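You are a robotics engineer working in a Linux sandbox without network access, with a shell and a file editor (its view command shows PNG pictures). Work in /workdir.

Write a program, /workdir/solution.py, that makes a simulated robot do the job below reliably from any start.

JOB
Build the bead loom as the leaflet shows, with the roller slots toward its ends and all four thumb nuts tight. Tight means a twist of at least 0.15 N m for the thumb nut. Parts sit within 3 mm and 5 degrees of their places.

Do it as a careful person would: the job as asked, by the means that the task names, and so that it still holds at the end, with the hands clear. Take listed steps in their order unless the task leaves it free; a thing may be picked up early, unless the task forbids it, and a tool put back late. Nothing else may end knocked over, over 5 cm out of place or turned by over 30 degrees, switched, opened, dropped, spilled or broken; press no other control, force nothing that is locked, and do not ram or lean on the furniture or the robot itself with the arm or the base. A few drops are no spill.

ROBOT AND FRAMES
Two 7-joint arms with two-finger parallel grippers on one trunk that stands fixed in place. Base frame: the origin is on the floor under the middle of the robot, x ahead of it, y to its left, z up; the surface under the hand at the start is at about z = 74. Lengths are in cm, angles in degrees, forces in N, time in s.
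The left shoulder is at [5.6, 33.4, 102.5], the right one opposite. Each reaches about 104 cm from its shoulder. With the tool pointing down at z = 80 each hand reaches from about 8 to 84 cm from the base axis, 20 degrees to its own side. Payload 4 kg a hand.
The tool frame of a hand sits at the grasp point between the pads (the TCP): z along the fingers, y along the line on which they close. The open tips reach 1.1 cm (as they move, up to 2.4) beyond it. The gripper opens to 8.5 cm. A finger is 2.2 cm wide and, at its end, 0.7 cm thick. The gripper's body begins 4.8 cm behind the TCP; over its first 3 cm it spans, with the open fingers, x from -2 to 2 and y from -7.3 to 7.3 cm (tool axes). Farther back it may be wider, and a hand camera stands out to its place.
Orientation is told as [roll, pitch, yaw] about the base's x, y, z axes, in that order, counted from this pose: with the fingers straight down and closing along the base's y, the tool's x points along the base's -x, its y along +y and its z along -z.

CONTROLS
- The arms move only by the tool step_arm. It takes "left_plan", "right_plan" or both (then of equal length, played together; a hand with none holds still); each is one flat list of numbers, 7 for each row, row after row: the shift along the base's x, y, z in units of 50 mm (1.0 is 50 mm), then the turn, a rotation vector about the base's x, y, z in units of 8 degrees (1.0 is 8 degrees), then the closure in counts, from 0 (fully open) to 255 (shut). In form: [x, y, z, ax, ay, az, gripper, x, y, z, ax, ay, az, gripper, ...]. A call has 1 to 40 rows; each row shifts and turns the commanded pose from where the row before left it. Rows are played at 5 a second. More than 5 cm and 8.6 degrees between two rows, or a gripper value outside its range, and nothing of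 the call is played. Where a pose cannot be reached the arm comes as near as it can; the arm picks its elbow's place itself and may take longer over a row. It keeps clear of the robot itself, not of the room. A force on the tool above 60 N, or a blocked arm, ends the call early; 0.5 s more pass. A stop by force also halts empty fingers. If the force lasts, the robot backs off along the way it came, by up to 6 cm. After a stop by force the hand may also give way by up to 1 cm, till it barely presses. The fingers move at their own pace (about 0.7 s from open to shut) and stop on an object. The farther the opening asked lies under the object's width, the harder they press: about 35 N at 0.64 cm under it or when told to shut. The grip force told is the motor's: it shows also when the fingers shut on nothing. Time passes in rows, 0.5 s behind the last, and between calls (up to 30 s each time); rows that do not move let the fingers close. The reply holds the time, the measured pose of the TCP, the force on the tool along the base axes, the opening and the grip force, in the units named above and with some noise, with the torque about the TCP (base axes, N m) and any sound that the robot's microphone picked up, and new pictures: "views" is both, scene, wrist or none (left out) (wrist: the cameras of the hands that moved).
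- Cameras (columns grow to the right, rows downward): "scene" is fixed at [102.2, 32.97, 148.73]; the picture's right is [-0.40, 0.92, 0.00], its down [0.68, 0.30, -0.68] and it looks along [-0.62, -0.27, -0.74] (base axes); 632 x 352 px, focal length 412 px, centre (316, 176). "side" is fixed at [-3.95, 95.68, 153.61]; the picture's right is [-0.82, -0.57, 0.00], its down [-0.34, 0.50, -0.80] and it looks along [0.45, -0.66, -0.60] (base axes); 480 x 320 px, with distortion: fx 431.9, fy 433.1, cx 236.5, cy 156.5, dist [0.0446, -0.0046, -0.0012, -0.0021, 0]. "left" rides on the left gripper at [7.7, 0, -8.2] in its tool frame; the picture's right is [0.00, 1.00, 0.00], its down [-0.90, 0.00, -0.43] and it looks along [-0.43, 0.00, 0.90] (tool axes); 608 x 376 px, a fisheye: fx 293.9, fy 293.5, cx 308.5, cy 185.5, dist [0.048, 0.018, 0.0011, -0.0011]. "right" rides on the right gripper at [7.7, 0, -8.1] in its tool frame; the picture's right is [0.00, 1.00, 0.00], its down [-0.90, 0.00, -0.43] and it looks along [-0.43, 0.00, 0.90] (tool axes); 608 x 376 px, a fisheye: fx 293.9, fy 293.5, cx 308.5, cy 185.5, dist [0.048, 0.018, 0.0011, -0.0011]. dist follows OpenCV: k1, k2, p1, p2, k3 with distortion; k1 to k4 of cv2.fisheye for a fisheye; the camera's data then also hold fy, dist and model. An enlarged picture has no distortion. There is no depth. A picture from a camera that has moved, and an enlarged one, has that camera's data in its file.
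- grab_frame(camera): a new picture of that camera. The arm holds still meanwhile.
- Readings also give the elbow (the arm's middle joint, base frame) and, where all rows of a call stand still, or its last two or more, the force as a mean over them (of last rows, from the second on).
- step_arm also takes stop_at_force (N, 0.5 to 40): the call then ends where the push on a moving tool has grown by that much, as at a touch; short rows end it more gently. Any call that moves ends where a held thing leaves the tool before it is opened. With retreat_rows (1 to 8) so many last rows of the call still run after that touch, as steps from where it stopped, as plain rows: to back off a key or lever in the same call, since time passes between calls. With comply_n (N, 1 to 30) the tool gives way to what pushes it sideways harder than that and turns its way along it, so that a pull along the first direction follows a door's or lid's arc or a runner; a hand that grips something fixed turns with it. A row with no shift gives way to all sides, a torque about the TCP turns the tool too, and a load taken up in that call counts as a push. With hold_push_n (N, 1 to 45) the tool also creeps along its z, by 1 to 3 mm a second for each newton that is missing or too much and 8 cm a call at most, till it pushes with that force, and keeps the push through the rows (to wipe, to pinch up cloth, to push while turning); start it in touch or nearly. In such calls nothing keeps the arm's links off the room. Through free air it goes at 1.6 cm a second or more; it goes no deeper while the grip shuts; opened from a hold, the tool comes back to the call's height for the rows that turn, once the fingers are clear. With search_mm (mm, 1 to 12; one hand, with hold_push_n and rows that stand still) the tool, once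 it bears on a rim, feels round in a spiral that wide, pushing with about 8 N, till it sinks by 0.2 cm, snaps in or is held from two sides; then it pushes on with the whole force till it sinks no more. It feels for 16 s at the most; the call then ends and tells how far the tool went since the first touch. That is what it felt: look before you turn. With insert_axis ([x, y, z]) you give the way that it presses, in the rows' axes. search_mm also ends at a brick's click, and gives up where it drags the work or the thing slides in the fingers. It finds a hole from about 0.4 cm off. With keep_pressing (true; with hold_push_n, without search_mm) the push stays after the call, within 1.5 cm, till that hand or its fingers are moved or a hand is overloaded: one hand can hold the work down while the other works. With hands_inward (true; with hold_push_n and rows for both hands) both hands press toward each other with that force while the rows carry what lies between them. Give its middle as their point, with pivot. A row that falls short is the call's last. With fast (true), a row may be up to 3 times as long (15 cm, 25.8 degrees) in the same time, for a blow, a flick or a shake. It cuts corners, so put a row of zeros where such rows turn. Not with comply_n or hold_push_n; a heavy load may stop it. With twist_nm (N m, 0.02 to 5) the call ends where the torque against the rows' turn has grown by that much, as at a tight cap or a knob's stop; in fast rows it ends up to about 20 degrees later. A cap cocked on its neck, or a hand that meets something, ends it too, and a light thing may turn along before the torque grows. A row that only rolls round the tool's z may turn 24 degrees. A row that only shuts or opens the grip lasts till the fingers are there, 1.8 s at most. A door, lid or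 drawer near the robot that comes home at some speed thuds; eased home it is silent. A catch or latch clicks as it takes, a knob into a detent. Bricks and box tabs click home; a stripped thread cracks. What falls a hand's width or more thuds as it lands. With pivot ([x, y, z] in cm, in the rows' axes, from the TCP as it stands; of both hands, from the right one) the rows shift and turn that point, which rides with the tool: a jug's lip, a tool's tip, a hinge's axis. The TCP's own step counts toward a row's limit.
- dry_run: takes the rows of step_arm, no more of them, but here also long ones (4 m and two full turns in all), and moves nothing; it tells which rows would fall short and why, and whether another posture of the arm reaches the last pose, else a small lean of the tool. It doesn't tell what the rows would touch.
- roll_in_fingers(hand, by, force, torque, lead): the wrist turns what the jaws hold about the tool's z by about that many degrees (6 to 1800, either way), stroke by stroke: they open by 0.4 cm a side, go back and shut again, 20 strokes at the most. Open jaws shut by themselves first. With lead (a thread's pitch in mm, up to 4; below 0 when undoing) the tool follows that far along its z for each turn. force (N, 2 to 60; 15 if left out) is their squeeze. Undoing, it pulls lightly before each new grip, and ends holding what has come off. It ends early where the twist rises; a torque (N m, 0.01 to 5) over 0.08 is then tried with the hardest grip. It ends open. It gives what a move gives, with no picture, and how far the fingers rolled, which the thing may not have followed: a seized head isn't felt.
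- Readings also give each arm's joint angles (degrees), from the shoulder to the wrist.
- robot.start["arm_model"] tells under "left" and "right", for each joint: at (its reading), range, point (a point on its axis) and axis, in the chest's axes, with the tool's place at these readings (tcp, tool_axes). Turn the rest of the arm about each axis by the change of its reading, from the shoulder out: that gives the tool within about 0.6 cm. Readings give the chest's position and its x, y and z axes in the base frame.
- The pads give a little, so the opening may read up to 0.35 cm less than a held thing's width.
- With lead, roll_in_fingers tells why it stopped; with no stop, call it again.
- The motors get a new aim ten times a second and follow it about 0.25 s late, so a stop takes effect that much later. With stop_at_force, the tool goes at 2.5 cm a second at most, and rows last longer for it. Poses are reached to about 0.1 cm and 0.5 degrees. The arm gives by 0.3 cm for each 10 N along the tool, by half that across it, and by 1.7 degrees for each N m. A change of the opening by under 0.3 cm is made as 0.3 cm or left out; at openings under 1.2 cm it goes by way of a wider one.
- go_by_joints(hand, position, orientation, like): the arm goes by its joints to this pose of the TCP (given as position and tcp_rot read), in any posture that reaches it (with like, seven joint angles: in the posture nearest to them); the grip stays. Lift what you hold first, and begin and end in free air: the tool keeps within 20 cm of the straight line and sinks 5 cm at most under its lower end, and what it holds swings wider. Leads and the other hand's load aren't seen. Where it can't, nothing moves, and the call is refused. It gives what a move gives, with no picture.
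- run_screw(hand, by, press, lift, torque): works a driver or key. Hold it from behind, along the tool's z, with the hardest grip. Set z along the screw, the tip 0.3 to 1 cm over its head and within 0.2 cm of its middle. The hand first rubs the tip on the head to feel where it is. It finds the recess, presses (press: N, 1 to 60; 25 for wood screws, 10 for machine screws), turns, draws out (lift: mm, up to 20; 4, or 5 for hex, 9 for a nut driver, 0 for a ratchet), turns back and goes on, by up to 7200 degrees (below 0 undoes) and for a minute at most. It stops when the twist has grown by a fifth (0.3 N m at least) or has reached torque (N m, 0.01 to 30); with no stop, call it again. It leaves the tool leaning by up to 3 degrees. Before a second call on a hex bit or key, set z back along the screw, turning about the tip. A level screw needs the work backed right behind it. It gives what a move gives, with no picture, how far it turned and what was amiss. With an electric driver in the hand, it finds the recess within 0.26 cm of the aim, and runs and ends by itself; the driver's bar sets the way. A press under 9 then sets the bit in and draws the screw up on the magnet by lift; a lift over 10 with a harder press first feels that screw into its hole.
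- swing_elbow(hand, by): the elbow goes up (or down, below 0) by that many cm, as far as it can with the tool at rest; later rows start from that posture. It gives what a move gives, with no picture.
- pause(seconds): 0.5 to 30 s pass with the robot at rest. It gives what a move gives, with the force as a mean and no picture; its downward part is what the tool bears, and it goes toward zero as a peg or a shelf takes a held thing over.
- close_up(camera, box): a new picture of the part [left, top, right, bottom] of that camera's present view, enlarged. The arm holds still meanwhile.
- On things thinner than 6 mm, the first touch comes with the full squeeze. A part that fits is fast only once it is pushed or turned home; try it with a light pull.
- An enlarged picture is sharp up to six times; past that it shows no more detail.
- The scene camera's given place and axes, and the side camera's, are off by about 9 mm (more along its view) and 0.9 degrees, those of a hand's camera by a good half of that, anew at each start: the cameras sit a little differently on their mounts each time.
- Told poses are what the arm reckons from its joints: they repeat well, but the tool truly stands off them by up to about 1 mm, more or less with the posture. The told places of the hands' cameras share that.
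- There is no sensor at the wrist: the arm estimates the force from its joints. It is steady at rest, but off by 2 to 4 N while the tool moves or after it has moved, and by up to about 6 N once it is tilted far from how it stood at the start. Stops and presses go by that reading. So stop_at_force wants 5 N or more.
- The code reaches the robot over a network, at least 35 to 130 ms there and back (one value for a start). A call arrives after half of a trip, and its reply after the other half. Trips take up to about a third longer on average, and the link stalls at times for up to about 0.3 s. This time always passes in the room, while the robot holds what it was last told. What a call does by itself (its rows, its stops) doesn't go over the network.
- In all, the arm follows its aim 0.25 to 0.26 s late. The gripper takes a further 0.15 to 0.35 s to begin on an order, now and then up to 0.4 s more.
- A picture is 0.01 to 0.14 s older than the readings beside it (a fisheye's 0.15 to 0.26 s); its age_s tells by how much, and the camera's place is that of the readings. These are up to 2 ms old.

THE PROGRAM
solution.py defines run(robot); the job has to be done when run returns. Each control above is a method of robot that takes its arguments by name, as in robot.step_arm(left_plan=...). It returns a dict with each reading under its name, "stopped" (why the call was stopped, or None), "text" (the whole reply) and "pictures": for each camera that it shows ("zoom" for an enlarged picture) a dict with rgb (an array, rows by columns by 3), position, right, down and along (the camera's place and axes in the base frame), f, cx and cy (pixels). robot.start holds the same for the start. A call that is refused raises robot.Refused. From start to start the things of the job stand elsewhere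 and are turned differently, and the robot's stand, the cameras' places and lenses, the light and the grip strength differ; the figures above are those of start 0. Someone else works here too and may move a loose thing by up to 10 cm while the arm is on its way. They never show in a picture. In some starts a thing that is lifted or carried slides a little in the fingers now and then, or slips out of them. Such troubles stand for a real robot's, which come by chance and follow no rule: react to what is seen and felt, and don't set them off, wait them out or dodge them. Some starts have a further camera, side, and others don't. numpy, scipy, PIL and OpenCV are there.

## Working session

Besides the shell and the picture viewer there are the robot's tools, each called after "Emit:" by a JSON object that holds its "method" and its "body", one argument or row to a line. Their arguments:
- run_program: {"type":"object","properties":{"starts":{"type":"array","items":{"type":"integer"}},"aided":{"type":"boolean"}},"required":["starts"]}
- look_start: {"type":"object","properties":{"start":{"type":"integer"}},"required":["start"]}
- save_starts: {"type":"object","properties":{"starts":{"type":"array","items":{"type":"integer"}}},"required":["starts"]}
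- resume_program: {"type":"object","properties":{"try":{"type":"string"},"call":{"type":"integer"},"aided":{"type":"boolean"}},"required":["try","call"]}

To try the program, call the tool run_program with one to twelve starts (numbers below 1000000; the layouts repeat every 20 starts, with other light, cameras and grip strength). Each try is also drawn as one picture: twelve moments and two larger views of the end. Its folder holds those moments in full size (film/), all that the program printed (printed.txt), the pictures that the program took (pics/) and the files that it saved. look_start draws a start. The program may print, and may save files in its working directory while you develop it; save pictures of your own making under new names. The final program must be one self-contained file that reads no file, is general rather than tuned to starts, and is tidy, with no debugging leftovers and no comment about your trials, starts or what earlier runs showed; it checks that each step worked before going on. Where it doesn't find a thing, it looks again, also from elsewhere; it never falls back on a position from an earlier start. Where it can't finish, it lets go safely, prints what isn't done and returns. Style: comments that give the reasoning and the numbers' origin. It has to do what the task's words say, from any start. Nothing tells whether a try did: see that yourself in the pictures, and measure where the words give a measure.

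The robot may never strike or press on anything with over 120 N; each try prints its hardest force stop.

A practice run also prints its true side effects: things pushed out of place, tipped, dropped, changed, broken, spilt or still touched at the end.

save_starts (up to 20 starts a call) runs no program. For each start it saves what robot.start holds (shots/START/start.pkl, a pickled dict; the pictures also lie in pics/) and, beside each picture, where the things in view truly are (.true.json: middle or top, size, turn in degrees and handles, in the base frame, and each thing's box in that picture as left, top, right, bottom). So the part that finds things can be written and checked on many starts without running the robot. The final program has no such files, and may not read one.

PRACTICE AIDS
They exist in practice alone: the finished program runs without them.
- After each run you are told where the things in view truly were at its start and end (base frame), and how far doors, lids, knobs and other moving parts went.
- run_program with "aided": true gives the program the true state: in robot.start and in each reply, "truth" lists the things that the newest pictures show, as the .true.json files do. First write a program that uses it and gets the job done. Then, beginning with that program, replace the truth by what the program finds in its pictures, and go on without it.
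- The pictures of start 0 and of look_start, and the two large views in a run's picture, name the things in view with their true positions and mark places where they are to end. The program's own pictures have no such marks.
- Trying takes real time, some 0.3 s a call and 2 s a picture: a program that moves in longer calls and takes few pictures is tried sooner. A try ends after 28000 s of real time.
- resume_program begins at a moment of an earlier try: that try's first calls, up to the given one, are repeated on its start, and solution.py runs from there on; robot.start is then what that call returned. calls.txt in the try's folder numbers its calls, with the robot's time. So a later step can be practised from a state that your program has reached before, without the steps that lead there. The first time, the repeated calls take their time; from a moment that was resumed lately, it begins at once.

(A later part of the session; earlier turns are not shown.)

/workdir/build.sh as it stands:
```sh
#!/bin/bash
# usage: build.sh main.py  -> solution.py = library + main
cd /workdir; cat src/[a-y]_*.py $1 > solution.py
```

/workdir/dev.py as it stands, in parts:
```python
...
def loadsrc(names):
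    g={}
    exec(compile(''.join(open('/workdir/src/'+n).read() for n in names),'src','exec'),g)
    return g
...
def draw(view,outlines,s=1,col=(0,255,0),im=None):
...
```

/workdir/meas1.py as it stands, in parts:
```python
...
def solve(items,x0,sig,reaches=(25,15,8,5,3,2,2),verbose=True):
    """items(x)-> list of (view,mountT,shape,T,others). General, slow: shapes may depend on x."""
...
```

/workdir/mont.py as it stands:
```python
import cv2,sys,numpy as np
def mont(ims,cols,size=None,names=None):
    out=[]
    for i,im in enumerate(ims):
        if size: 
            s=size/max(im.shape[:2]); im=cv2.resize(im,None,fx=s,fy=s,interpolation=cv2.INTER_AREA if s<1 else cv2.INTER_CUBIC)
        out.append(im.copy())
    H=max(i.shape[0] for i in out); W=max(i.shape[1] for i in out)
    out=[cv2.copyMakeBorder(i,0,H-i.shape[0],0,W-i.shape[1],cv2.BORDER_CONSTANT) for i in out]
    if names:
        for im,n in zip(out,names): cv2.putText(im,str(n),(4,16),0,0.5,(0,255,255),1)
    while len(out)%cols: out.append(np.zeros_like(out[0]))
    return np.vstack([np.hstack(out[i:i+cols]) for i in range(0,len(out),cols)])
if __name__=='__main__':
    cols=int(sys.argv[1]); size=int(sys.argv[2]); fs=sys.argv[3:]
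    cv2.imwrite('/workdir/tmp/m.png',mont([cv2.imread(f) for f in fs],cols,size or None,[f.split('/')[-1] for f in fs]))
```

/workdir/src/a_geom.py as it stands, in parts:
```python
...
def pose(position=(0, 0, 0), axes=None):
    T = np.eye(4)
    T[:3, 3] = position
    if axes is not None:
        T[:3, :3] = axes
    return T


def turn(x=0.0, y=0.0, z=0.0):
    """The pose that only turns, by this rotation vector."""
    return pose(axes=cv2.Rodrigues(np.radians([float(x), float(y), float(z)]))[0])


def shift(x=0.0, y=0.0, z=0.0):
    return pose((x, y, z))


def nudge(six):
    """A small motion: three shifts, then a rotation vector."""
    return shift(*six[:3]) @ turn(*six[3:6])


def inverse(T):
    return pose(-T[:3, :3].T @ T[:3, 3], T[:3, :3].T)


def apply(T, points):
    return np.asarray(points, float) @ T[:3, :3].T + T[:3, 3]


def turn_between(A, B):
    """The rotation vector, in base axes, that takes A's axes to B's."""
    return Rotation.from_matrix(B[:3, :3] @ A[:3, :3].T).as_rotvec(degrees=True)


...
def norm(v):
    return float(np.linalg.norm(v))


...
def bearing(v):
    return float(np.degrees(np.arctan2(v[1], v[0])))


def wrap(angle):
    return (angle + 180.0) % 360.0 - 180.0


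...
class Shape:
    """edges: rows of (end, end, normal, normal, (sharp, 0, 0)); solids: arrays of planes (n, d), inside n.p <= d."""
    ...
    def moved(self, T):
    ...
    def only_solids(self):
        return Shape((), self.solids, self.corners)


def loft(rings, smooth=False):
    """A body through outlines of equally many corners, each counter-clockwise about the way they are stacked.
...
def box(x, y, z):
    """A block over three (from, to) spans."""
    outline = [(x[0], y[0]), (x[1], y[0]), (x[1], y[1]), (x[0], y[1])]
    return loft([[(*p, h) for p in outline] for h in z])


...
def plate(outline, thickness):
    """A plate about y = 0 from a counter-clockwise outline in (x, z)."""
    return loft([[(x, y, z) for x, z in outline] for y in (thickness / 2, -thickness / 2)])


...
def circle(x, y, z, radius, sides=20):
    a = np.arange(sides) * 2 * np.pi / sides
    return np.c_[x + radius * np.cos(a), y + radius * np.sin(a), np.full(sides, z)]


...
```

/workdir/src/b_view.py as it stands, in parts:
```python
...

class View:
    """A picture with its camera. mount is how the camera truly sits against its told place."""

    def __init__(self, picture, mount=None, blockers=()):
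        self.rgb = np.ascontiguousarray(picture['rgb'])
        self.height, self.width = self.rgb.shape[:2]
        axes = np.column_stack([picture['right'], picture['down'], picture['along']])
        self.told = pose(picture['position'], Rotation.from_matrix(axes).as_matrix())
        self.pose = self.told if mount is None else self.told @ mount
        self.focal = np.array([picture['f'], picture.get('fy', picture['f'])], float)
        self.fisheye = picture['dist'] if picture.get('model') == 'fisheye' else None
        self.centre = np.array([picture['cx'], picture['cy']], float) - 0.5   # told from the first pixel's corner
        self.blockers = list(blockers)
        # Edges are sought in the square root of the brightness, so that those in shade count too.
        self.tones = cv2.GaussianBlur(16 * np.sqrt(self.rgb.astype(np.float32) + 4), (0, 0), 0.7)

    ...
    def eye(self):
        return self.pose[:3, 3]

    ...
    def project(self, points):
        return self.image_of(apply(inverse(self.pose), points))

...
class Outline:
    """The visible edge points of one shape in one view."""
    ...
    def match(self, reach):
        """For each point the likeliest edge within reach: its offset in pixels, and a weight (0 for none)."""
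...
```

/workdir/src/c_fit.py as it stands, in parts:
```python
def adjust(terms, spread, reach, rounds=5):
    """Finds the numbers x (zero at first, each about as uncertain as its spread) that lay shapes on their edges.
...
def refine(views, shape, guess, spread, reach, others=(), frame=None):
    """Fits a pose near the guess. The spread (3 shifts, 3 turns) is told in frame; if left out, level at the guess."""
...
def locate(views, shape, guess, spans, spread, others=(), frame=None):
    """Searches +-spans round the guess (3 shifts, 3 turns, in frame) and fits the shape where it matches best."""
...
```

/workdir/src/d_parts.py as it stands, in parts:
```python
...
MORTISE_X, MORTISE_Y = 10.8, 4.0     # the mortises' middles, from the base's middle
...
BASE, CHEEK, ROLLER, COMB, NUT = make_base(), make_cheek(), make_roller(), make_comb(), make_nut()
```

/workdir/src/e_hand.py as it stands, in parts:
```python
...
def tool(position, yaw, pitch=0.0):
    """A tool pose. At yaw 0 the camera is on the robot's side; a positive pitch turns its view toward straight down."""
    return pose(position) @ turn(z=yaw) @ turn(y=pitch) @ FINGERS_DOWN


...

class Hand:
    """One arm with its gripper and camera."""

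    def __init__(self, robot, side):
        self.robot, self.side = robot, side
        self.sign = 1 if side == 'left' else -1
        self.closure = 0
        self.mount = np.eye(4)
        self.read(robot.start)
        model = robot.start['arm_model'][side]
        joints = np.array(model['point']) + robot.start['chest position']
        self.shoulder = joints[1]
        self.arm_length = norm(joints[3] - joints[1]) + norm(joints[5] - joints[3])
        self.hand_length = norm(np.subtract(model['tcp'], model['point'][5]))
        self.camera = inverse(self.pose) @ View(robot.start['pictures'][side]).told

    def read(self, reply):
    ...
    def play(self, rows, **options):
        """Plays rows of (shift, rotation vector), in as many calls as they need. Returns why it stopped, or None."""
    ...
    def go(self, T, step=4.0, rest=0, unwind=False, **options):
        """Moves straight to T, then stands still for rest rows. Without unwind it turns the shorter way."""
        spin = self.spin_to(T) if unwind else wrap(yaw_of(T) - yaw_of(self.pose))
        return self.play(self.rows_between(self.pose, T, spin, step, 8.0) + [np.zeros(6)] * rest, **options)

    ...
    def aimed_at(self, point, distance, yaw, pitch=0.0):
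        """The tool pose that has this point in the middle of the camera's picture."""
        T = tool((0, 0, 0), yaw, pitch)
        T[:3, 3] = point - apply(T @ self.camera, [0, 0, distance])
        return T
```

View /workdir/tmp/m.png

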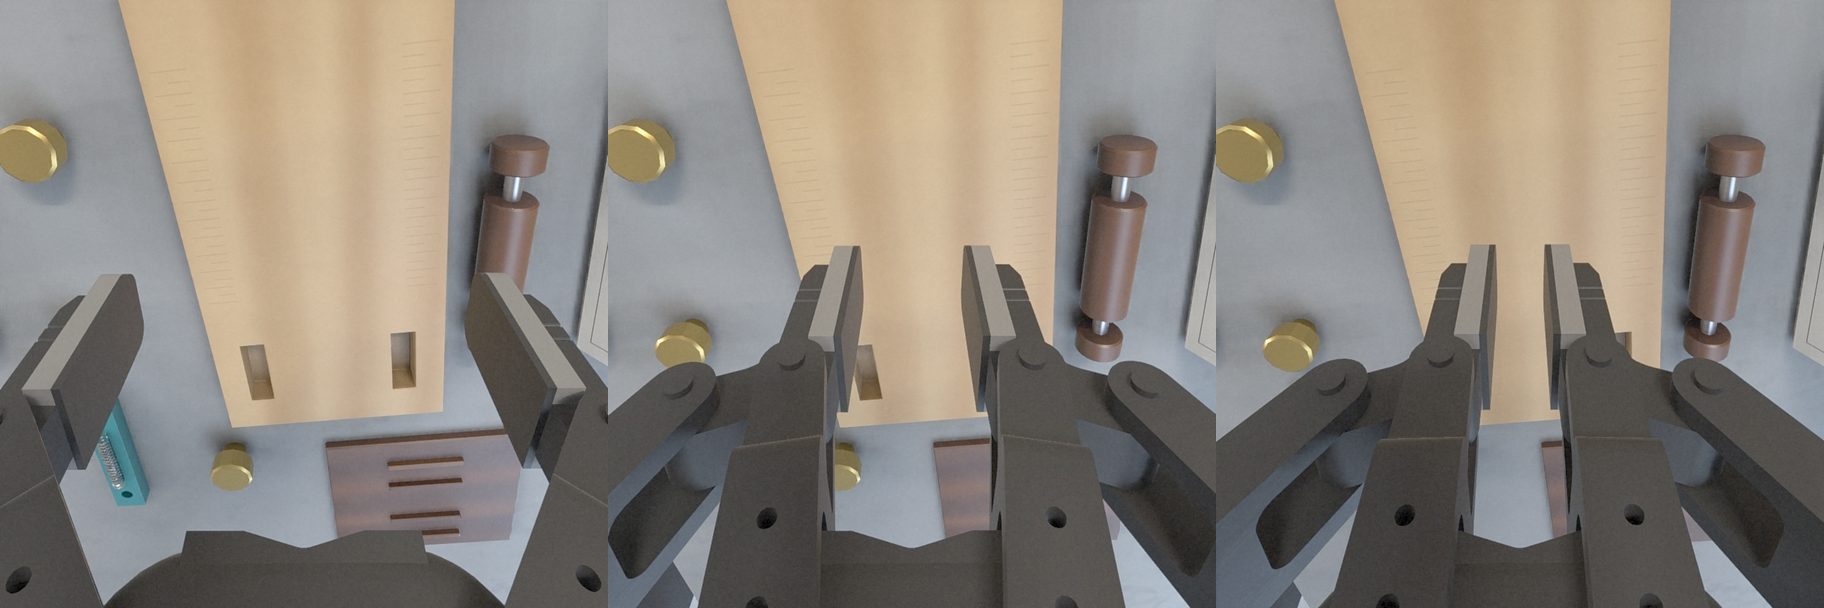

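```bash
cd /workdir; cat > meas5.py <<'E'
from meas1 import *
globals().update(loadsrc(['a_geom.py','b_view.py','c_fit.py','d_parts.py','e_hand.py']))
class Rb: pass
A={'left':[],'right':[]}
for i in range(20):
    r=Rb(); r.start=pickle.load(open(f'shots/{i}/start.pkl','rb'))
    for s in A:
        h=Hand(r,s); m=r.start['arm_model'][s]
        ch=pose(r.start['chest position'],np.array(r.start['chest axes']).T)
        Tm=ch@pose(m['tcp'],np.array(m['tool_axes']).T)
        C=inverse(Tm)@View(r.start['pictures'][s]).told
        A[s].append([*h.camera[:3,3],*Rotation.from_matrix(h.camera[:3,:3]).as_rotvec(degrees=True),*C[:3,3],h.width,h.arm_length,h.hand_length])
for s in A: print(s,np.mean(A[s],0),np.std(A[s],0),sep='\n')
for st in (3,9,12):
    D=pickle.load(open(f'runs/006_start{st}/cal.pkl','rb'))
    for side in A:
        C=np.array([(inverse(T)@View(p2).told)[:3,3] for T,p1,p2,p3 in D[side]]); print(st,side,C.mean(0),C.std(0))
        print('   ',[tuple(np.round((inverse(T)@View(p).told)[:3,3],2).tolist()) for g,w,T,p in D[side+'f']])
E
python3 meas5.py
```

```text
left
[  7.707   0.003  -8.109 -19.984 -19.998  88.373   7.704  -0.002  -8.11    8.516  73.521  30.95 ]
[0.062 0.053 0.018 0.048 0.084 0.071 0.062 0.06  0.016 0.012 0.007 0.   ]
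right
[  7.683   0.     -8.195 -19.984 -19.978  88.374   7.682  -0.001  -8.195   8.516  73.522  30.951]
[0.036 0.025 0.017 0.068 0.066 0.065 0.033 0.026 0.013 0.012 0.006 0.002]
3 left [ 7.692  0.021 -8.124] [0.065 0.074 0.014]
    [(7.76, -0.03, -8.11), (7.76, -0.03, -8.11), (7.76, -0.04, -8.11), (7.76, -0.04, -8.11), (7.76, -0.03, -8.11)]
3 right [ 7.686 -0.023 -8.196] [0.045 0.03  0.016]
    [(7.69, -0.02, -8.22), (7.69, -0.02, -8.22), (7.7, -0.02, -8.22), (7.7, -0.02, -8.22), (7.69, -0.02, -8.22)]
9 left [ 7.677 -0.017 -8.118] [0.03  0.051 0.021]
    [(7.63, -0.02, -8.11), (7.63, -0.02, -8.11), (7.63, -0.02, -8.11), (7.63, -0.02, -8.11), (7.63, -0.02, -8.12)]
9 right [ 7.693 -0.012 -8.167] [0.025 0.027 0.015]
    [(7.67, 0.03, -8.19), (7.69, 0.03, -8.17), (7.68, 0.02, -8.17), (7.69, 0.03, -8.17), (7.69, 0.03, -8.17)]
12 left [ 7.666  0.016 -8.111] [0.05  0.064 0.018]
    [(7.71, 0.07, -8.09), (7.71, 0.08, -8.08), (7.71, 0.08, -8.08), (7.71, 0.08, -8.08), (7.71, 0.08, -8.08)]
12 right [ 7.701 -0.005 -8.185] [0.025 0.032 0.019]
    [(7.71, 0.04, -8.17), (7.71, 0.04, -8.17), (7.71, 0.04, -8.17), (7.71, 0.04, -8.17), (7.71, 0.04, -8.17)]
```

```bash
cd /workdir; cat > meas6.py <<'E'
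from meas1 import *
globals().update(loadsrc(['a_geom.py','b_view.py','c_fit.py','d_parts.py','e_hand.py']))
CAM={s:nudge([7.695,0,z,-19.99,-19.99,88.37]) for s,z in(('left',-8.115),('right',-8.185))}
def pads(w,t,x0,z0,z1,r):
    a=np.radians(np.linspace(0,90,5))
    out=[(-x0,z0),(x0,z0)]+[(x0-r+r*np.cos(k),z1-r+r*np.sin(k)) for k in a]+[(-x0+r-r*np.sin(k),z1-r+r*np.cos(k)) for k in a]
    p=loft([[(x,y,z) for x,z in out] for y in (t/2,-t/2)])
    e=p.edges; cross=(abs(e[:,0,1]-e[:,1,1])>.1)&(e[:,0,2]>z0+.1); e[cross,4,0]=0
    e=e[~((e[:,0,2]<z0+.01)&(e[:,1,2]<z0+.01)&(abs(e[:,0,0]-e[:,1,0])>.1)&(e[:,0,1]>0))]
    p=Shape(e,p.solids,p.corners).moved(shift(0,w/2+t/2,0))
    return p+p.moved(turn(z=180))
if __name__=='__main__':
  data=[]
  for st in (3,9,12):
    D=pickle.load(open(f'runs/006_start{st}/cal.pkl','rb')); b=D['base']
    B0=shift(*b['centre'][:2],74)@turn(z=b['yaw'])
    for side in('left','right'):
        recs=D[side]
        for mode in(1,0):
            vs=[View(r[3]) for r in recs]
            if mode:
                for v,r in zip(vs,recs): v.told=r[0]@CAM[side]
            terms=[(v,BASE,(),lambda x,t=v.told:(t@nudge(x[:6]),B0@nudge([x[6],x[7],x[8],0,0,x[9]]))) for v in vs]
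            x,sh,ol=adjust(terms,[.5]*6+[.3,.3,.3,2],1.0,8)
            print(st,side,mode,x,round(sh,2))
        data.append((side,x,B0,vs,D[side+'f']))
  for gi,g0 in((0,[8.52,.75,1.1,-2.65,1.1,.5]),(2,[2.83,.75,1.1,-1.5,2.25,.5]),(3,[1.33,.75,1.1,-1.4,2.35,.5]),(1,[5.24,.75,1.1,-1.8,1.95,.5])):
    fv=[]
    for side,x,B0,vs,fs in data:
        v=View(fs[gi][3]); v.told=CAM[side]; fv.append(v)
    def items(x):
        sh=pads(*x[:6]); return [(v,nudge(x[6+6*k:12+6*k]),sh,np.eye(4),()) for k,v in enumerate(fv)]
    m0=np.concatenate([d[1][:6] for d in data])
    x,s=solve(items,[*g0,*m0],[.02,.05,.03,.1,.1,.1]+[.05,.05,.05,.1,.1,.1]*6,(24,16,12,8,6,4,4))
    print(x[:6],s[:6]); print((x[6:]-m0).reshape(6,6))
    if gi==0:
        ims=[]
        for v,M,sh,T,o in items(x)[:3]:
            v.pose=v.told@M; ims.append(draw(v,[Outline(v,sh,T,o)])[230:500])
        cv2.imwrite('tmp/m.png',mont(ims,3))
E
python3 meas6.py
```

```text
3 left 1 [ 0.067  0.28  -0.268 -0.001 -0.048  0.43  -0.049  0.113  0.125 -0.378] 0.89
3 left 0 [ 0.073  0.23  -0.233 -0.042 -0.06   0.337 -0.152  0.096  0.099 -0.248] 0.9
3 right 1 [ 0.316  0.471 -0.168 -0.306 -0.24  -0.111  0.003 -0.003 -0.017  0.021] 0.91
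3 right 0 [ 0.265  0.525 -0.271 -0.308 -0.144 -0.254  0.022  0.039  0.115  0.285] 0.89
9 left 1 [-0.032  0.197  0.954  0.511 -0.073  0.105  0.047  0.032 -0.013  0.12 ] 0.93
9 left 0 [-0.143  0.109  1.002  0.401  0.152 -0.119  0.086  0.026 -0.095  0.376] 0.92
9 right 1 [-0.114  0.315 -0.856 -0.347  0.154  0.029  0.033 -0.038 -0.052 -0.076] 0.91
9 right 0 [-0.138  0.33  -0.849 -0.324  0.21  -0.014  0.141  0.029 -0.076 -0.025] 0.9
12 left 1 [-0.258  0.563 -0.697  0.003  0.011 -0.384 -0.014  0.014 -0.     0.286] 0.92
12 left 0 [-0.253  0.51  -0.637 -0.045 -0.001 -0.369  0.026  0.081 -0.07   0.213] 0.92
12 right 1 [-0.354 -0.224  0.065 -0.387 -0.004  0.142 -0.041  0.016 -0.021  0.344] 0.92
12 right 0 [-0.366 -0.16  -0.047 -0.39   0.051  0.067 -0.016 -0.022  0.094  0.377] 0.92
n 1614 inl 0.82 med 0.18
[ 8.535  0.672  1.09  -2.707  1.042  0.49 ] [0.015 0.008 0.006 0.024 0.033 0.042]
[[-0.013  0.002  0.039  0.008 -0.011 -0.003]
 [ 0.008 -0.038  0.021  0.028  0.003 -0.014]
 [ 0.064  0.035  0.008 -0.019  0.047 -0.019]
 [-0.005  0.009 -0.001 -0.006 -0.002  0.002]
 [-0.008  0.054 -0.057 -0.052 -0.003  0.007]
 [-0.011 -0.01   0.046  0.019 -0.004  0.015]]
n 1611 inl 0.81 med 0.14
[ 2.838  0.667  1.09  -1.476  2.271  0.483] [0.009 0.007 0.011 0.03  0.054 0.068]
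[[-0.022  0.016  0.009 -0.01  -0.012 -0.004]
 [ 0.018 -0.027  0.009  0.021  0.01   0.002]
 [ 0.085  0.014 -0.007 -0.012  0.055 -0.017]
 [-0.004  0.006 -0.006 -0.005 -0.003 -0.001]
 [-0.011  0.013  0.002 -0.01  -0.007 -0.001]
 [-0.013  0.002 -0.008 -0.003 -0.005  0.003]]
n 1609 inl 0.8 med 0.2
[ 1.333  0.667  1.089 -1.408  2.346  0.494] [0.007 0.007 0.016 0.033 0.063 0.079]
[[-0.023  0.016  0.008 -0.01  -0.013  0.   ]
 [ 0.02  -0.03   0.01   0.025  0.016 -0.003]
 [ 0.088 -0.003 -0.002  0.001  0.052 -0.014]
 [-0.003  0.001 -0.005 -0.001 -0.002 -0.002]
 [-0.012  0.005 -0.005 -0.004 -0.002  0.002]
 [-0.012  0.001 -0.009 -0.003 -0.003  0.001]]
n 1611 inl 0.8 med 0.15
[ 5.243  0.669  1.091 -1.778  1.965  0.478] [0.012 0.007 0.009 0.028 0.043 0.057]
[[-0.019  0.007  0.006 -0.003 -0.015 -0.009]
 [ 0.017 -0.034  0.005  0.024  0.01   0.008]
 [ 0.075  0.028 -0.017 -0.023  0.051 -0.023]
 [-0.005 -0.001 -0.003  0.001 -0.002  0.   ]
 [-0.01   0.013  0.006 -0.008 -0.006  0.001]
 [-0.013 -0.003 -0.002  0.002 -0.005  0.003]]
```

View /workdir/tmp/m.png

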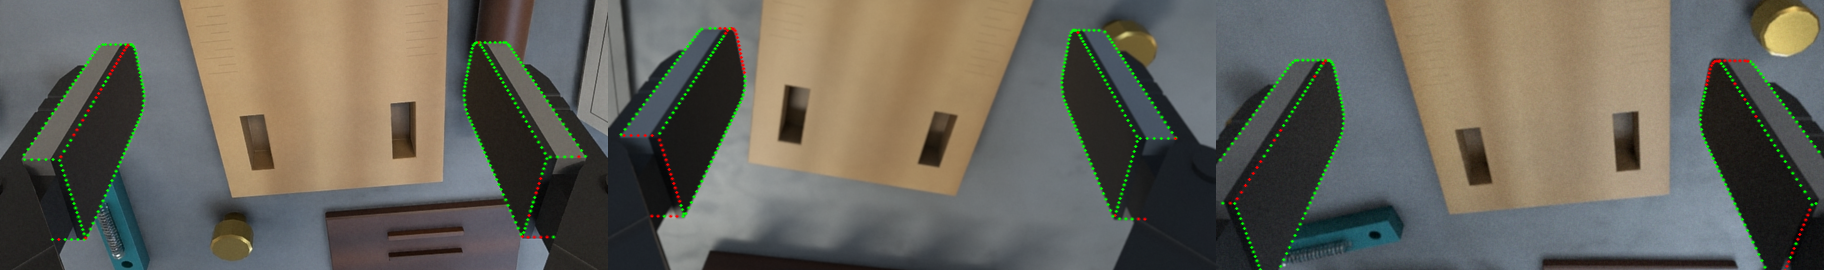

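```bash
cd /workdir/src; python3 - <<'E'
s=open('b_view.py').read()
a=s.index('class View:'); b=s.index("        self.focal =")
s=s[:a]+'''def told_pose(picture):
    axes = np.column_stack([picture['right'], picture['down'], picture['along']])
    return pose(picture['position'], Rotation.from_matrix(axes).as_matrix())


class View:
    """A picture, its camera's pose and lens, and the solids of the hand that stand in its way."""

    def __init__(self, picture, camera, blockers=()):
        self.rgb = np.ascontiguousarray(picture['rgb'])
        self.height, self.width = self.rgb.shape[:2]
        self.pose = camera
'''+s[b:]
open('b_view.py','w').write(s)
s=open('e_hand.py').read()
s=s.replace("        self.mount = np.eye(4)\n","")
s=s.replace("View(robot.start['pictures'][side]).told","told_pose(robot.start['pictures'][side])\n        self.lens = robot.start['pictures'][side]")
s=s.replace('''class Hand:''','''def tip_reach(width):
    """How far the finger tips lie beyond the TCP at an opening; the pads were measured in the hand's own pictures."""
    return float(np.interp(width, [0, 1.33, 2.83, 5.24, 7.0, 8.53], [2.37, 2.35, 2.27, 1.97, 1.55, 1.06]))


def pads(width):
    """The two pads in the tool frame: 3.75 x 2.18 x 0.67 cm, with the tips' corners rounded by 0.49."""
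    tip, a = tip_reach(width), np.radians(np.linspace(0, 90, 5))
    corner = np.c_[0.6 + 0.49 * np.cos(a), tip - 0.49 + 0.49 * np.sin(a)]
    pad = plate([(-1.09, tip - 3.75), (1.09, tip - 3.75), *corner, *(corner[::-1] * [-1, 1])], 0.67)
    ends = pad.edges[:, :2]
    pad.edges[(np.ptp(ends[..., 1], axis=1) > 0.1) & (ends[:, 0, 2] > tip - 1), 4, 0] = 0
    pad = pad.moved(shift(y=width / 2 + 0.335))
    return pad + pad.moved(turn(z=180))


def gripper(width):
    """Solids that enclose the gripper, in the tool frame: pad, finger, links and palm."""
    def slab(half, inner, outer, z):
        return [(-half, inner, z), (half, inner, z), (half, outer, z), (-half, outer, z)]
    tip, side = tip_reach(width), width / 2
    finger = (box((-1.12, 1.12), (side, side + 0.72), (tip - 3.8, tip))
              + loft([slab(0.85, side + 0.5, side + 1.9, tip - 3.8), slab(0.8, side + 0.5, side + 1.4, tip - 0.8)])
              + loft([slab(2.0, 0.5, 6.2 + side / 4, -7.5), slab(1.5, side + 0.1, side + 3.4, tip - 3.5)]))
    return (finger + finger.moved(turn(z=180)) + box((-2, 2), (-3.8, 3.8), (-7.5, -4.8))).only_solids()


class Hand:''')
s+='''
    def view_of(self, picture):
        return View(picture, self.pose @ self.camera, gripper(self.width).moved(self.pose).solids)

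    def look(self):
        return self.view_of(self.robot.grab_frame(camera=self.side)['pictures'][self.side])

    def look_closely(self, points, margin=1.0):
        """An enlarged picture of these points and margin cm round them."""
        wide = self.view_of(self.lens)
        pixels = wide.project(points)
        extra = margin * wide.focal[0] / np.linalg.norm(points - wide.eye, axis=1).min()
        low = np.clip(pixels.min(0) - extra, 0, [wide.width - 60, wide.height - 60])
        high = np.clip(pixels.max(0) + extra, low + 60, [wide.width, wide.height])
        reply = self.robot.close_up(camera=self.side, box=[int(v) for v in (*low, *high)])
        return self.view_of(reply['pictures']['zoom'])

    def open_to(self, width):
        """Sets the closure for the rows to come; 255 counts span the 8.52 cm."""
        self.closure = int(np.clip(round(255 * (1 - width / 8.52)), 0, 255))

    def wait(self, rows=2):
        return self.play([np.zeros(6)] * rows)
'''
open('e_hand.py','w').write(s)
E
cd ..; cat > exp/dbg.py <<'E'

import pickle, builtins
_LOG=open('log.txt','w'); _N=[0]
np.set_printoptions(precision=3,suppress=True,linewidth=200)
def log(*a): builtins.print(*a,file=_LOG,flush=True)
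def extra(reply): return [l for l in reply['text'].split('\n') if not l.startswith(('left_','right_','chest','clock','left joints','right joints'))]
def show(name,*ms):
    ims={}
    for m in ms:
      for o in (m.outlines if hasattr(m,'outlines') else m):
        im=ims.setdefault(id(o.view),o.view.rgb[:,:,::-1].copy()); off,w=o.match(2)
        for p,k,ww in zip(o.pixels,off,w):
            cv2.circle(im,(int(p[0]*16),int(p[1]*16)),14,(0,255,0) if ww>0 and abs(k)<1.25 else (0,0,255),-1,cv2.LINE_AA,4)
    for im in ims.values():
        cv2.imwrite(f'd{_N[0]:03d}_{name}.jpg',im); _N[0]+=1
def six(T): return np.r_[T[:3,3],Rotation.from_matrix(T[:3,:3]).as_rotvec(degrees=True)]
def st(h,tag): log(tag,'t',h.reply['clock'],'p',h.pose[:3,3],'rot',h.reply[h.side+'_tcp_rot'],'F',h.force,'M',h.torque,'w',h.width,h.squeeze,extra(h.reply))
E
cat > exp/t1.py <<'E'
def calibrate(h,B0):
    c=apply(B0,[0,0,2])-[3,0,0]; az=bearing(c-h.shoulder); vs=[]; Ts=[]
    for rel,pitch,d in[(20,0,26),(90,22,24),(170,10,26),(260,-15,28)]:
        h.go(h.aimed_at(c,d,az+h.sign*rel,pitch),rest=1,unwind=True)
        vs.append(View(h.robot.close_up(camera=h.side,box=[120,0,496,376])['pictures']['zoom'],h.pose@h.camera,gripper(h.width).moved(h.pose).solids)); Ts.append(h.pose)
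    C=h.camera
    terms=[(v,BASE,(),lambda x,T=T,k=k:(T@nudge(x[10+6*k:16+6*k])@C@nudge(x[:6]),B0@nudge([x[6],x[7],x[8],0,0,x[9]]))) for k,(v,T) in enumerate(zip(vs,Ts))]
    sp=[.6]*6+[.3,.3,.3,2]+[.04,.04,.04,.08,.08,.08]*4
    x,sh,ol=adjust(terms,sp,1.2,8); log('cal',x[:10],sh)
    C=C@nudge(x[:6]); B0=B0@nudge([x[6],x[7],x[8],0,0,x[9]])
    import copy
    pv=[copy.copy(v) for v in vs]
    for v in pv: v.blockers=[]
    P=pads(h.width)
    terms+=[(v,P,(),lambda x:(C@nudge(x[:6]),np.eye(4))) for v in pv]
    x,sh,ol=adjust(terms,sp,0.2,5); log('cal2',x[:10],sh)
    h.camera=C@nudge(x[:6]); log(six(h.camera))
    return B0@nudge([x[6],x[7],x[8],0,0,x[9]])
def run(robot):
    tr=robot.start['truth']
    b=[t for t in tr if t['name']=='loom base'][0]
    B=shift(*b['centre'][:2],74)@turn(z=wrap(b['yaw']%180))
    cheeks=[shift(*t['centre'][:2],75.68)@turn(z=t['yaw']) for t in tr if t['name']=='loom cheek']
    h,r=[Hand(robot,s) for s in('left','right')]
    r.go(tool((35,-42,103),-45),unwind=True)
    B=calibrate(h,B); log('base',six(B))
    h.go(shift(z=5)@h.pose,rest=2)
    p0=h.pose
    for k in range(3): h.wait(1); log('wait',six(inverse(p0)@h.pose))
    for d in ([.02,0,0,0,0,0],[-.02,0,0,0,0,0],[0,.05,0,0,0,0],[0,-.05,0,0,0,0],[0,0,0,0,0,.15],[0,0,0,0,0,-.15],[0,0,0,0,.15,0]):
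        for k in range(4):
            h.play([np.array(d)]+[np.zeros(6)]); log(d,h.pose[:3,3]-p0[:3,3],turn_between(p0,h.pose))
    placed=[]
    for (mx,my),Tc in zip([(-1,-1),(-1,1),(1,-1),(1,1)],cheeks):
        seat=shift(mx*MORTISE_X,my*MORTISE_Y,2)@turn(z=0 if mx>0 else 180)
        grip=tool((0,0,5.0),180)
        G=Tc@grip
        h.open_to(3.2)
        h.go(shift(z=8)@G,unwind=True,rest=1)
        v=h.look_closely(apply(Tc,CHEEK.corners),2)
        m=locate([v],CHEEK,Tc,[.5,.5,0,0,0,2],[.5,.5,.15,1,1,3]); show('rack',m); log('cheek',six(m.pose),m.share,m.count)
        G=pose(m.pose[:3,3])@turn(z=bearing(m.pose[:3,0]))@grip
        h.go(shift(z=3)@G); h.go(G,stop_at_force=8,rest=1); st(h,'at grasp'); log(six(inverse(G)@h.pose))
        h.closure=255; h.wait(3); st(h,'shut')
        h.go(shift(z=2)@h.pose,step=1); st(h,'lifted')
        h.go(shift(z=10)@h.pose,step=3); st(h,'lifted')
        held=inverse(grip)
        H=B@seat@shift(z=2.4)@inverse(held)
        h.go(shift(z=8)@H,unwind=True,step=3); h.go(H,step=2,rest=1)
        for k in range(2):
            v=h.look_closely(np.vstack([apply(h.pose@held,CHEEK.corners),apply(B,[(mx*15,6.2,2),(mx*15,-6.2,2),(mx*7,6.2,2),(mx*7,-6.2,2)])]),.5)
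            m=locate([v],CHEEK,h.pose@held,[.3,0,.3,0,2,0],[.3,.05,.3,.5,3,.5],frame=h.pose); held=inverse(h.pose)@m.pose
            oth=CHEEK.moved(m.pose).solids+[p for T in placed for p in CHEEK.moved(B@T).solids]
            mb=locate([v],BASE,B,[.3,.3,0,0,0,1],[.3,.3,.1,.1,.1,1],oth); show('hover',m,mb)
            log('held',six(grip@held),m.share,m.count,'base',six(inverse(B)@mb.pose),mb.share,mb.count); B=mb.pose
            log('off',six(inverse(B@seat)@m.pose))
            H=B@seat@shift(z=1.6)@inverse(held); h.go(H,rest=1); log('err',six(inverse(B@seat)@h.pose@held))
        h.go(B@seat@shift(z=-.3)@inverse(held),step=.3,stop_at_force=8); st(h,'down'); log('err',six(inverse(B@seat)@h.pose@held))
        h.wait(2); st(h,'wait')
        h.play([np.zeros(6)]*10,hold_push_n=20); st(h,'push'); log('err',six(inverse(B@seat)@h.pose@held))
        h.wait(2); st(h,'wait')
        h.open_to(3.2); h.wait(2); st(h,'open')
        h.go(shift(z=8)@h.pose,step=2,rest=1)
        v=h.look_closely(apply(B,[(mx*15,6.2,2),(mx*15,-6.2,2),(mx*7,6.2,8),(mx*7,-6.2,8),(mx*15,6.2,9),(mx*15,-6.2,9)]),.5)
        placed.append(seat)
        m=refine([v],CHEEK,B@seat,[.3,.3,.3,2,2,2],.3)
        mb=refine([v],BASE,B,[.3,.3,.1,.1,.1,1],.3,[p for T in placed for p in CHEEK.moved(B@T).solids]); show('placed',m,mb)
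        log('placed',six(inverse(mb.pose@seat)@m.pose),m.share,'base',six(inverse(B)@mb.pose),mb.share); B=mb.pose
E
./build.sh "exp/dbg.py exp/t1.py"
```

```text
(no output)
```

Emit:
{"method": "run_program", "body": {
  "starts": [3],
  "aided": true
}}

```text
start 3: the program ran to its end; ended at 173 s after 121 calls; force stops 0; side effects: none; picture: runs/007_start3/film.png
truly, at the start (base frame, cm): loom base middle [46.5, 4.0, 75.0], turned -90.0 degrees; loom cheek middle [35.7, 33.4, 79.0], turned -86.0 degrees; loom cheek middle [41.3, 33.7, 79.0], turned -86.0 degrees; loom cheek middle [46.9, 34.1, 79.0], turned -86.0 degrees; loom cheek middle [52.5, 34.5, 79.0], turned -86.0 degrees; warp roller middle [55.7, -1.1, 75.2], turned -3.0 degrees; warp comb middle [31.8, -14.0, 74.9], turned -3.0 degrees; warp roller middle [48.2, -37.2, 75.2], turned -106.0 degrees; warp comb middle [33.2, -31.8, 74.9], turned 156.0 degrees; thumb nut middle [39.4, -15.8, 75.0], turned -101.0 degrees; thumb nut middle [34.5, 6.9, 75.0], turned 61.0 degrees; thumb nut middle [32.7, -4.4, 75.0], turned 37.0 degrees; thumb nut middle [26.8, -3.5, 75.0], turned -145.0 degrees; roller rest middle [52.0, -21.5, 74.5], turned -90.0 degrees; leaflet middle [69.7, 12.9, 87.3], turned -89.0 degrees; cheek rack middle [44.1, 33.9, 74.8], turned -86.0 degrees
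truly, at the end (base frame, cm): loom base middle [46.5, 4.0, 75.0], turned -90.0 degrees; loom cheek middle [50.5, -6.9, 79.3], turned -90.0 degrees; loom cheek middle [42.5, -6.9, 79.3], turned -90.0 degrees; loom cheek middle [50.6, 14.7, 79.3], turned 90.0 degrees; loom cheek middle [42.5, 14.7, 79.3], turned 90.0 degrees; warp roller middle [55.7, -1.1, 75.2], turned -3.0 degrees; warp comb middle [31.8, -14.0, 74.9], turned -3.0 degrees; warp roller middle [48.2, -37.2, 75.2], turned -106.0 degrees; warp comb middle [33.2, -31.8, 74.9], turned 156.0 degrees; thumb nut middle [39.4, -15.8, 75.0], turned -101.0 degrees; thumb nut middle [34.5, 6.9, 75.0], turned 61.0 degrees; thumb nut middle [32.7, -4.4, 75.0], turned 37.0 degrees; thumb nut middle [26.8, -3.5, 75.0], turned -145.0 degrees; cheek rack middle [44.1, 33.9, 74.8], turned -86.0 degrees; leaflet middle [69.7, 12.9, 87.3], turned -89.0 degrees; roller rest middle [52.0, -21.5, 74.5], turned -90.0 degrees
```

```bash
cd /workdir/runs/007_start3; cut -c1-260 log.txt
```

```text
cal [-0.058  0.269 -0.14   0.077  0.037  0.003  0.069 -0.094 -0.005  0.148] 0.9958158731460571
cal2 [ 0.011  0.003  0.019  0.018 -0.058  0.215 -0.012 -0.    -0.018 -0.221] 0.9460583329200745
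[  7.553   0.023  -8.351 -20.051 -19.937  88.497]
base [46.594  4.057 73.977  0.     0.    89.927]
wait [ 0.005  0.     0.019  0.1   -0.    -0.   ]
wait [0.003 0.    0.01  0.    0.    0.   ]
wait [ 0.009 -0.007  0.008  0.     0.     0.   ]
[0.02, 0, 0, 0, 0, 0] [ 0.    0.   -0.01] [0. 0. 0.]
[0.02, 0, 0, 0, 0, 0] [ 0.01  0.01 -0.01] [0. 0. 0.]
[0.02, 0, 0, 0, 0, 0] [ 0.06 -0.03  0.01] [ 0.072  0.064 -0.026]
[0.02, 0, 0, 0, 0, 0] [ 0.06 -0.03  0.04] [0. 0. 0.]
[-0.02, 0, 0, 0, 0, 0] [ 0.06 -0.03  0.03] [ 0.072  0.064 -0.026]
[-0.02, 0, 0, 0, 0, 0] [ 0.06 -0.03  0.03] [0. 0. 0.]
[-0.02, 0, 0, 0, 0, 0] [ 0.06 -0.03  0.03] [0. 0. 0.]
[-0.02, 0, 0, 0, 0, 0] [ 0.06 -0.04  0.03] [0. 0. 0.]
[0, 0.05, 0, 0, 0, 0] [0.04 0.02 0.03] [ 0.  -0.   0.1]
[0, 0.05, 0, 0, 0, 0] [0.05 0.09 0.05] [ 0.  -0.   0.1]
[0, 0.05, 0, 0, 0, 0] [0.04 0.08 0.06] [0. 0. 0.]
[0, 0.05, 0, 0, 0, 0] [0.01 0.2  0.06] [ 0.  -0.   0.1]
[0, -0.05, 0, 0, 0, 0] [0.03 0.06 0.05] [ 0.072  0.064 -0.026]
[0, -0.05, 0, 0, 0, 0] [0.03 0.07 0.05] [0. 0. 0.]
[0, -0.05, 0, 0, 0, 0] [ 0.06 -0.01  0.06] [ 0.072  0.064 -0.026]
[0, -0.05, 0, 0, 0, 0] [0.05 0.01 0.06] [ 0.072  0.064 -0.026]
[0, 0, 0, 0, 0, 0.15] [0.06 0.   0.07] [0. 0. 0.]
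[0, 0, 0, 0, 0, 0.15] [0.05 0.01 0.07] [-0.   0.   0.5]
[0, 0, 0, 0, 0, 0.15] [0.05 0.01 0.06] [-0.   0.   0.5]
[0, 0, 0, 0, 0, 0.15] [0.05 0.01 0.06] [0.072 0.065 0.474]
[0, 0, 0, 0, 0, -0.15] [0.05 0.01 0.06] [-0.   0.   0.5]
[0, 0, 0, 0, 0, -0.15] [0.05 0.01 0.06] [0.072 0.065 0.474]
[0, 0, 0, 0, 0, -0.15] [0.05 0.01 0.06] [-0.   0.   0.5]
[0, 0, 0, 0, 0, -0.15] [0.06 0.   0.06] [ 0.072  0.064 -0.026]
[0, 0, 0, 0, 0.15, 0] [0.05 0.01 0.06] [ 0.072  0.064 -0.026]
[0, 0, 0, 0, 0.15, 0] [0.07 0.01 0.06] [-0.051  0.491  0.022]
[0, 0, 0, 0, 0.15, 0] [0.06 0.01 0.06] [-0.051  0.491  0.022]
[0, 0, 0, 0, 0.15, 0] [0.06 0.01 0.06] [-0.051  0.491  0.022]
cheek [ 35.772  33.452  75.794   0.085  -0.047 -86.23 ] 0.9247216582298279 308
at grasp t 55.3 p [35.76 33.44 80.78] rot [-0.1, 0.0, 93.7] F [-0.5 -0.3  1.1] M [ 0.02 -0.02  0.06] w 3.2 0.1 []
[0.011 0.013 0.014 0.1   0.    0.07 ]
shut t 57.1 p [35.76 33.44 80.79] rot [-0.2, 0.0, 93.7] F [-0.33 -0.27  1.24] M [ 0.03 -0.05  0.06] w 1.2 33.5 []
lifted t 58.0 p [35.73 33.41 82.79] rot [-0.1, 0.0, 93.7] F [-0.9  0.1 -0.2] M [-0.17 -0.07 -0.02] w 1.2 32.6 []
lifted t 59.7 p [35.83 33.36 92.83] rot [-0.1, 0.0, 93.7] F [-0.2 -2.2 -0.2] M [0.33 0.09 0.01] w 1.2 32.7 []
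held [-0.013 -0.008 -0.002 -0.208 -0.015  0.007] 0.8118066191673279 229 base [-0.001 -0.003  0.027 -0.014 -0.013  0.071] 0.995708167552948 233
off [-0.03  -0.053  2.425 -0.323 -0.227 -0.291]
err [-0.034 -0.032  1.525 -0.423  0.271  0.211]
held [-0.002 -0.011  0.003 -0.217 -0.05   0.022] 0.8395872712135315 230 base [ 0.033 -0.012  0.021 -0.01  -0.019 -0.043] 1.0 232
off [ 0.005 -0.039  1.513 -0.442  0.217  0.268]
err [ 0.08   0.023  1.643  0.159 -0.183 -0.233]
down t 69.9 p [50.6  -6.77 81.08] rot [-0.4, 0.0, 90.1] F [-1.8  1.5  6.2] M [ 0.15 -0.14  0.01] w 1.2 32.8 []
err [ 0.052  0.023  0.063  0.159 -0.082  0.167]
wait t 70.9 p [50.6  -6.78 81.08] rot [-0.4, 0.0, 90.2] F [-1.8   1.32  5.85] M [ 0.13 -0.16  0.04] w 1.2 32.9 []
push t 73.5 p [50.64 -6.81 81.07] rot [-0.4, 0.1, 90.1] F [-4.78  3.6  18.04] M [ 0.24  0.01 -0.02] w 1.2 32.8 []
err [ 0.1    0.063  0.053  0.159 -0.182  0.167]
wait t 74.5 p [50.64 -6.82 81.07] rot [-0.4, 0.1, 90.1] F [-5.05  3.79 19.36] M [ 0.22  0.   -0.01] w 1.2 32.2 []
open t 76.4 p [50.64 -6.88 81.09] rot [-0.3, 0.0, 90.2] F [-0.96  0.14  0.5 ] M [ 0.15 -0.25 -0.05] w 3.2 0.0 []
placed [0.073 0.041 0.093 0.027 0.043 0.087] 0.9104627966880798 base [-0.022  0.014 -0.028 -0.005 -0.015  0.03 ] 0.9931740760803223
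cheek [ 41.361  33.88   75.842   0.088   0.071 -86.251] 0.9073171615600586 314
at grasp t 84.8 p [41.36 33.86 80.89] rot [0.1, 0.0, 93.7] F [1.8 0.1 0.3] M [-0.06  0.3  -0.07] w 3.2 0.1 []
[ 0.02   0.002 -0.048 -0.1   -0.     0.049]
shut t 86.5 p [41.37 33.86 80.91] rot [0.1, 0.0, 93.8] F [1.89 0.15 0.47] M [-0.1   0.36 -0.08] w 1.2 32.7 []
lifted t 87.5 p [41.32 33.93 82.95] rot [-0.1, -0.1, 93.8] F [ 0.2  0.  -0.2] M [-0.18 -0.02 -0.02] w 1.2 32.6 []
lifted t 89.1 p [41.42 33.88 92.94] rot [-0.1, -0.1, 93.8] F [ 0.7  0.1 -1.3] M [-0.13  0.15 -0.07] w 1.2 33.0 []
held [ 0.021 -0.002 -0.122 -0.103 -0.016 -0.021] 0.8759967088699341 231 base [-0.025 -0.028  0.046 -0.01  -0.032  0.009] 0.9879518151283264 166
off [-0.032 -0.044  2.352 -0.042  0.005  0.085]
err [-0.001 -0.004  1.572 -0.042  0.005 -0.015]
held [ 0.029 -0.004 -0.115 -0.12  -0.043 -0.008] 0.8358829617500305 235 base [-0.008 -0.039  0.017 -0.009 -0.032 -0.118] 0.8047337532043457 169
off [ 0.006 -0.023  1.569 -0.068 -0.054  0.116]
err [-0.004 -0.013  1.589 -0.068 -0.054  0.116]
down t 99.2 p [42.62 -6.8  81.19] rot [-0.2, 0.0, 89.5] F [-1.5  1.5  6.5] M [0.02 0.16 0.06] w 1.2 32.6 []
err [ 0.068 -0.005  0.039  0.033 -0.155 -0.384]
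wait t 100.1 p [42.63 -6.8  81.19] rot [-0.2, 0.0, 89.5] F [-1.38  1.43  6.43] M [0.04 0.16 0.08] w 1.2 33.1 []
push t 102.7 p [42.64 -6.81 81.18] rot [-0.2, 0.0, 89.6] F [-3.76  4.72 18.42] M [0.11 0.27 0.11] w 1.2 32.9 []
err [ 0.078  0.015  0.029  0.033 -0.155 -0.284]
wait t 103.7 p [42.64 -6.81 81.18] rot [-0.2, 0.0, 89.6] F [-3.87  5.04 18.76] M [0.14 0.3  0.12] w 1.2 32.9 []
open t 105.5 p [42.62 -6.8  81.2 ] rot [-0.1, 0.0, 89.5] F [-0.16  0.86  0.68] M [-0.11  0.07  0.11] w 3.2 0.1 []
placed [ 0.056  0.01   0.084  0.063 -0.056 -0.411] 0.8338794708251953 base [ 0.014  0.016 -0.056 -0.001 -0.048 -0.009] 0.9956521987915039
cheek [ 46.902  34.221  75.778   0.074   0.058 -86.288] 0.9003210663795471 311
at grasp t 113.8 p [46.87 34.25 80.72] rot [0.1, 0.4, 94.1] F [-1.  -0.1  0.7] M [0.03 0.01 0.22] w 3.2 0.0 []
[-0.031  0.03   0.058 -0.099  0.4   -0.388]
shut t 115.6 p [46.87 34.25 80.72] rot [0.1, 0.4, 94.0] F [-0.9  -0.02  0.6 ] M [0.02 0.02 0.2 ] w 1.2 32.7 []
lifted t 116.5 p [46.91 34.29 82.84] rot [0.1, 0.4, 94.1] F [ 1.6 -0.4 -0.5] M [0.06 0.11 0.05] w 1.2 32.9 []
lifted t 118.1 p [46.88 34.25 92.81] rot [0.1, 0.4, 94.1] F [ 0.  -0.9 -0.2] M [ 0.13 -0.1   0.2 ] w 1.2 32.5 []
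held [0.035 0.    0.063 0.184 0.376 0.152] 0.8999779224395752 227 base [-0.069  0.107  0.009 -0.025 -0.02  -0.113] 0.9645036458969116 229
off [0.088 0.03  2.471 0.357 0.656 0.298]
err [ 0.056 -0.093  1.622 -0.043 -0.044  0.297]
held [ 0.033 -0.004  0.062  0.155  0.378  0.196] 0.9034207463264465 227 base [ 0.079 -0.061  0.008 -0.006  0.037  0.248] 0.8798283338546753 233
off [-0.045 -0.084  1.618 -0.066 -0.078  0.094]
err [-0.025  0.066  1.579 -0.067 -0.078 -0.006]
down t 130.6 p [50.61 14.75 81.07] rot [0.3, 0.5, -90.2] F [0.4 0.4 2. ] M [-0.27 -0.02  0.26] w 1.2 33.3 ["stopped in row 8 (left hand): the force on the tool changed by as much as was asked; the commanded pose now lies on the row's line, as far along as the 
err [-0.028 -0.042  0.078 -0.066  0.022 -0.006]
wait t 131.6 p [50.61 14.75 81.07] rot [0.3, 0.6, -90.2] F [0.31 0.4  1.94] M [-0.29 -0.03  0.25] w 1.2 32.8 []
push t 134.2 p [50.64 14.75 81.06] rot [0.3, 0.5, -90.1] F [-3.72  1.11 17.95] M [-0.16  0.19  0.29] w 1.2 32.3 []
err [-0.028 -0.071  0.068 -0.066  0.022  0.094]
wait t 135.1 p [50.64 14.75 81.06] rot [0.3, 0.5, -90.1] F [-3.96  1.12 18.77] M [-0.18  0.18  0.28] w 1.2 32.4 []
open t 136.9 p [50.63 14.76 81.06] rot [0.3, 0.5, -90.2] F [-0.33 -0.02  0.07] M [-0.2  -0.17  0.08] w 3.2 0.0 []
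placed [-0.004 -0.041  0.083  0.014 -0.002 -0.043] 0.9105662703514099 base [-0.008 -0.    -0.028 -0.007  0.057  0.015] 0.9965986609458923
cheek [ 52.533  34.543  75.814   0.033  -0.037 -86.198] 0.9159955382347107 307
at grasp t 147.8 p [52.53 34.58 80.78] rot [-0.2, 0.2, 94.0] F [0.6 0.4 1.3] M [-0.04  0.15 -0.06] w 3.2 0.2 []
[-0.037  0.001  0.034  0.2    0.2   -0.199]
shut t 149.6 p [52.53 34.58 80.79] rot [-0.2, 0.2, 94.0] F [0.6  0.41 1.4 ] M [-0.03  0.15 -0.06] w 1.2 32.8 []
lifted t 150.6 p [52.59 34.58 82.8 ] rot [-0.2, 0.3, 94.0] F [-0.1 -1.  -0.7] M [ 0.09 -0.01 -0.01] w 1.2 33.3 []
lifted t 152.1 p [52.6  34.57 92.85] rot [-0.2, 0.3, 94.0] F [ 0.6  0.8 -0.1] M [-0.15  0.15 -0.04] w 1.2 32.7 []
held [-0.023 -0.011  0.005 -0.095  0.264  0.099] 0.7738814949989319 246 base [-0.053  0.001  0.034 -0.009  0.037 -0.153] 0.9575757384300232 165
off [ 0.053  0.122  2.325 -0.198  0.313  0.136]
err [-0.012 -0.048  1.674 -0.098 -0.087  0.136]
held [-0.031 -0.012  0.006 -0.113  0.321  0.085] 0.7971654534339905 245 base [ 0.021  0.026  0.014 -0.009  0.05   0.063] 1.0 171
off [-0.04  -0.088  1.672 -0.107 -0.08   0.059]
err [-0.01  -0.037  1.652 -0.107 -0.08   0.059]
down t 164.5 p [42.63 14.81 81.1 ] rot [-0.4, 0.4, -90.1] F [-0.5  0.2  1.9] M [-0.16 -0.02  0.04] w 1.2 32.8 ["stopped in row 8 (left hand): the force on the tool changed by as much as was asked; the commanded pose now lies on the row's line, as far along as 
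err [-0.01  -0.021  0.072  0.393 -0.081  0.063]
wait t 165.5 p [42.63 14.81 81.1 ] rot [-0.4, 0.4, -90.1] F [-0.38 -0.01  1.54] M [-0.15 -0.02  0.04] w 1.2 32.9 []
push t 168.1 p [42.65 14.8  81.09] rot [-0.2, 0.4, -90.1] F [-3.46  2.08 18.08] M [-0.05  0.05  0.02] w 1.2 32.4 []
err [-0.02  -0.058  0.062  0.193 -0.081  0.061]
wait t 169.0 p [42.65 14.8  81.09] rot [-0.2, 0.4, -90.1] F [-2.93  2.29 18.32] M [-0.03  0.03  0.01] w 1.2 32.7 []
open t 171.2 p [42.66 14.81 81.1 ] rot [-0.4, 0.4, -90.1] F [-0.87  0.57  0.36] M [-0.2  -0.19  0.01] w 3.2 0.1 []
placed [-0.012 -0.021  0.103 -0.001 -0.095  0.007] 0.878045916557312 base [ 0.015 -0.045 -0.003 -0.006  0.044  0.062] 1.0
```

```bash
cd /workdir/runs/007_start3; grep -m1 "stopped in" log.txt | cut -c130-; python3 ../../mont.py 3 500 d000* d001* d003* d013* d014* d015*
```

```text
t hand): the force on the tool changed by as much as was asked; the commanded pose now lies on the row's line, as far along as the tool got"]
```

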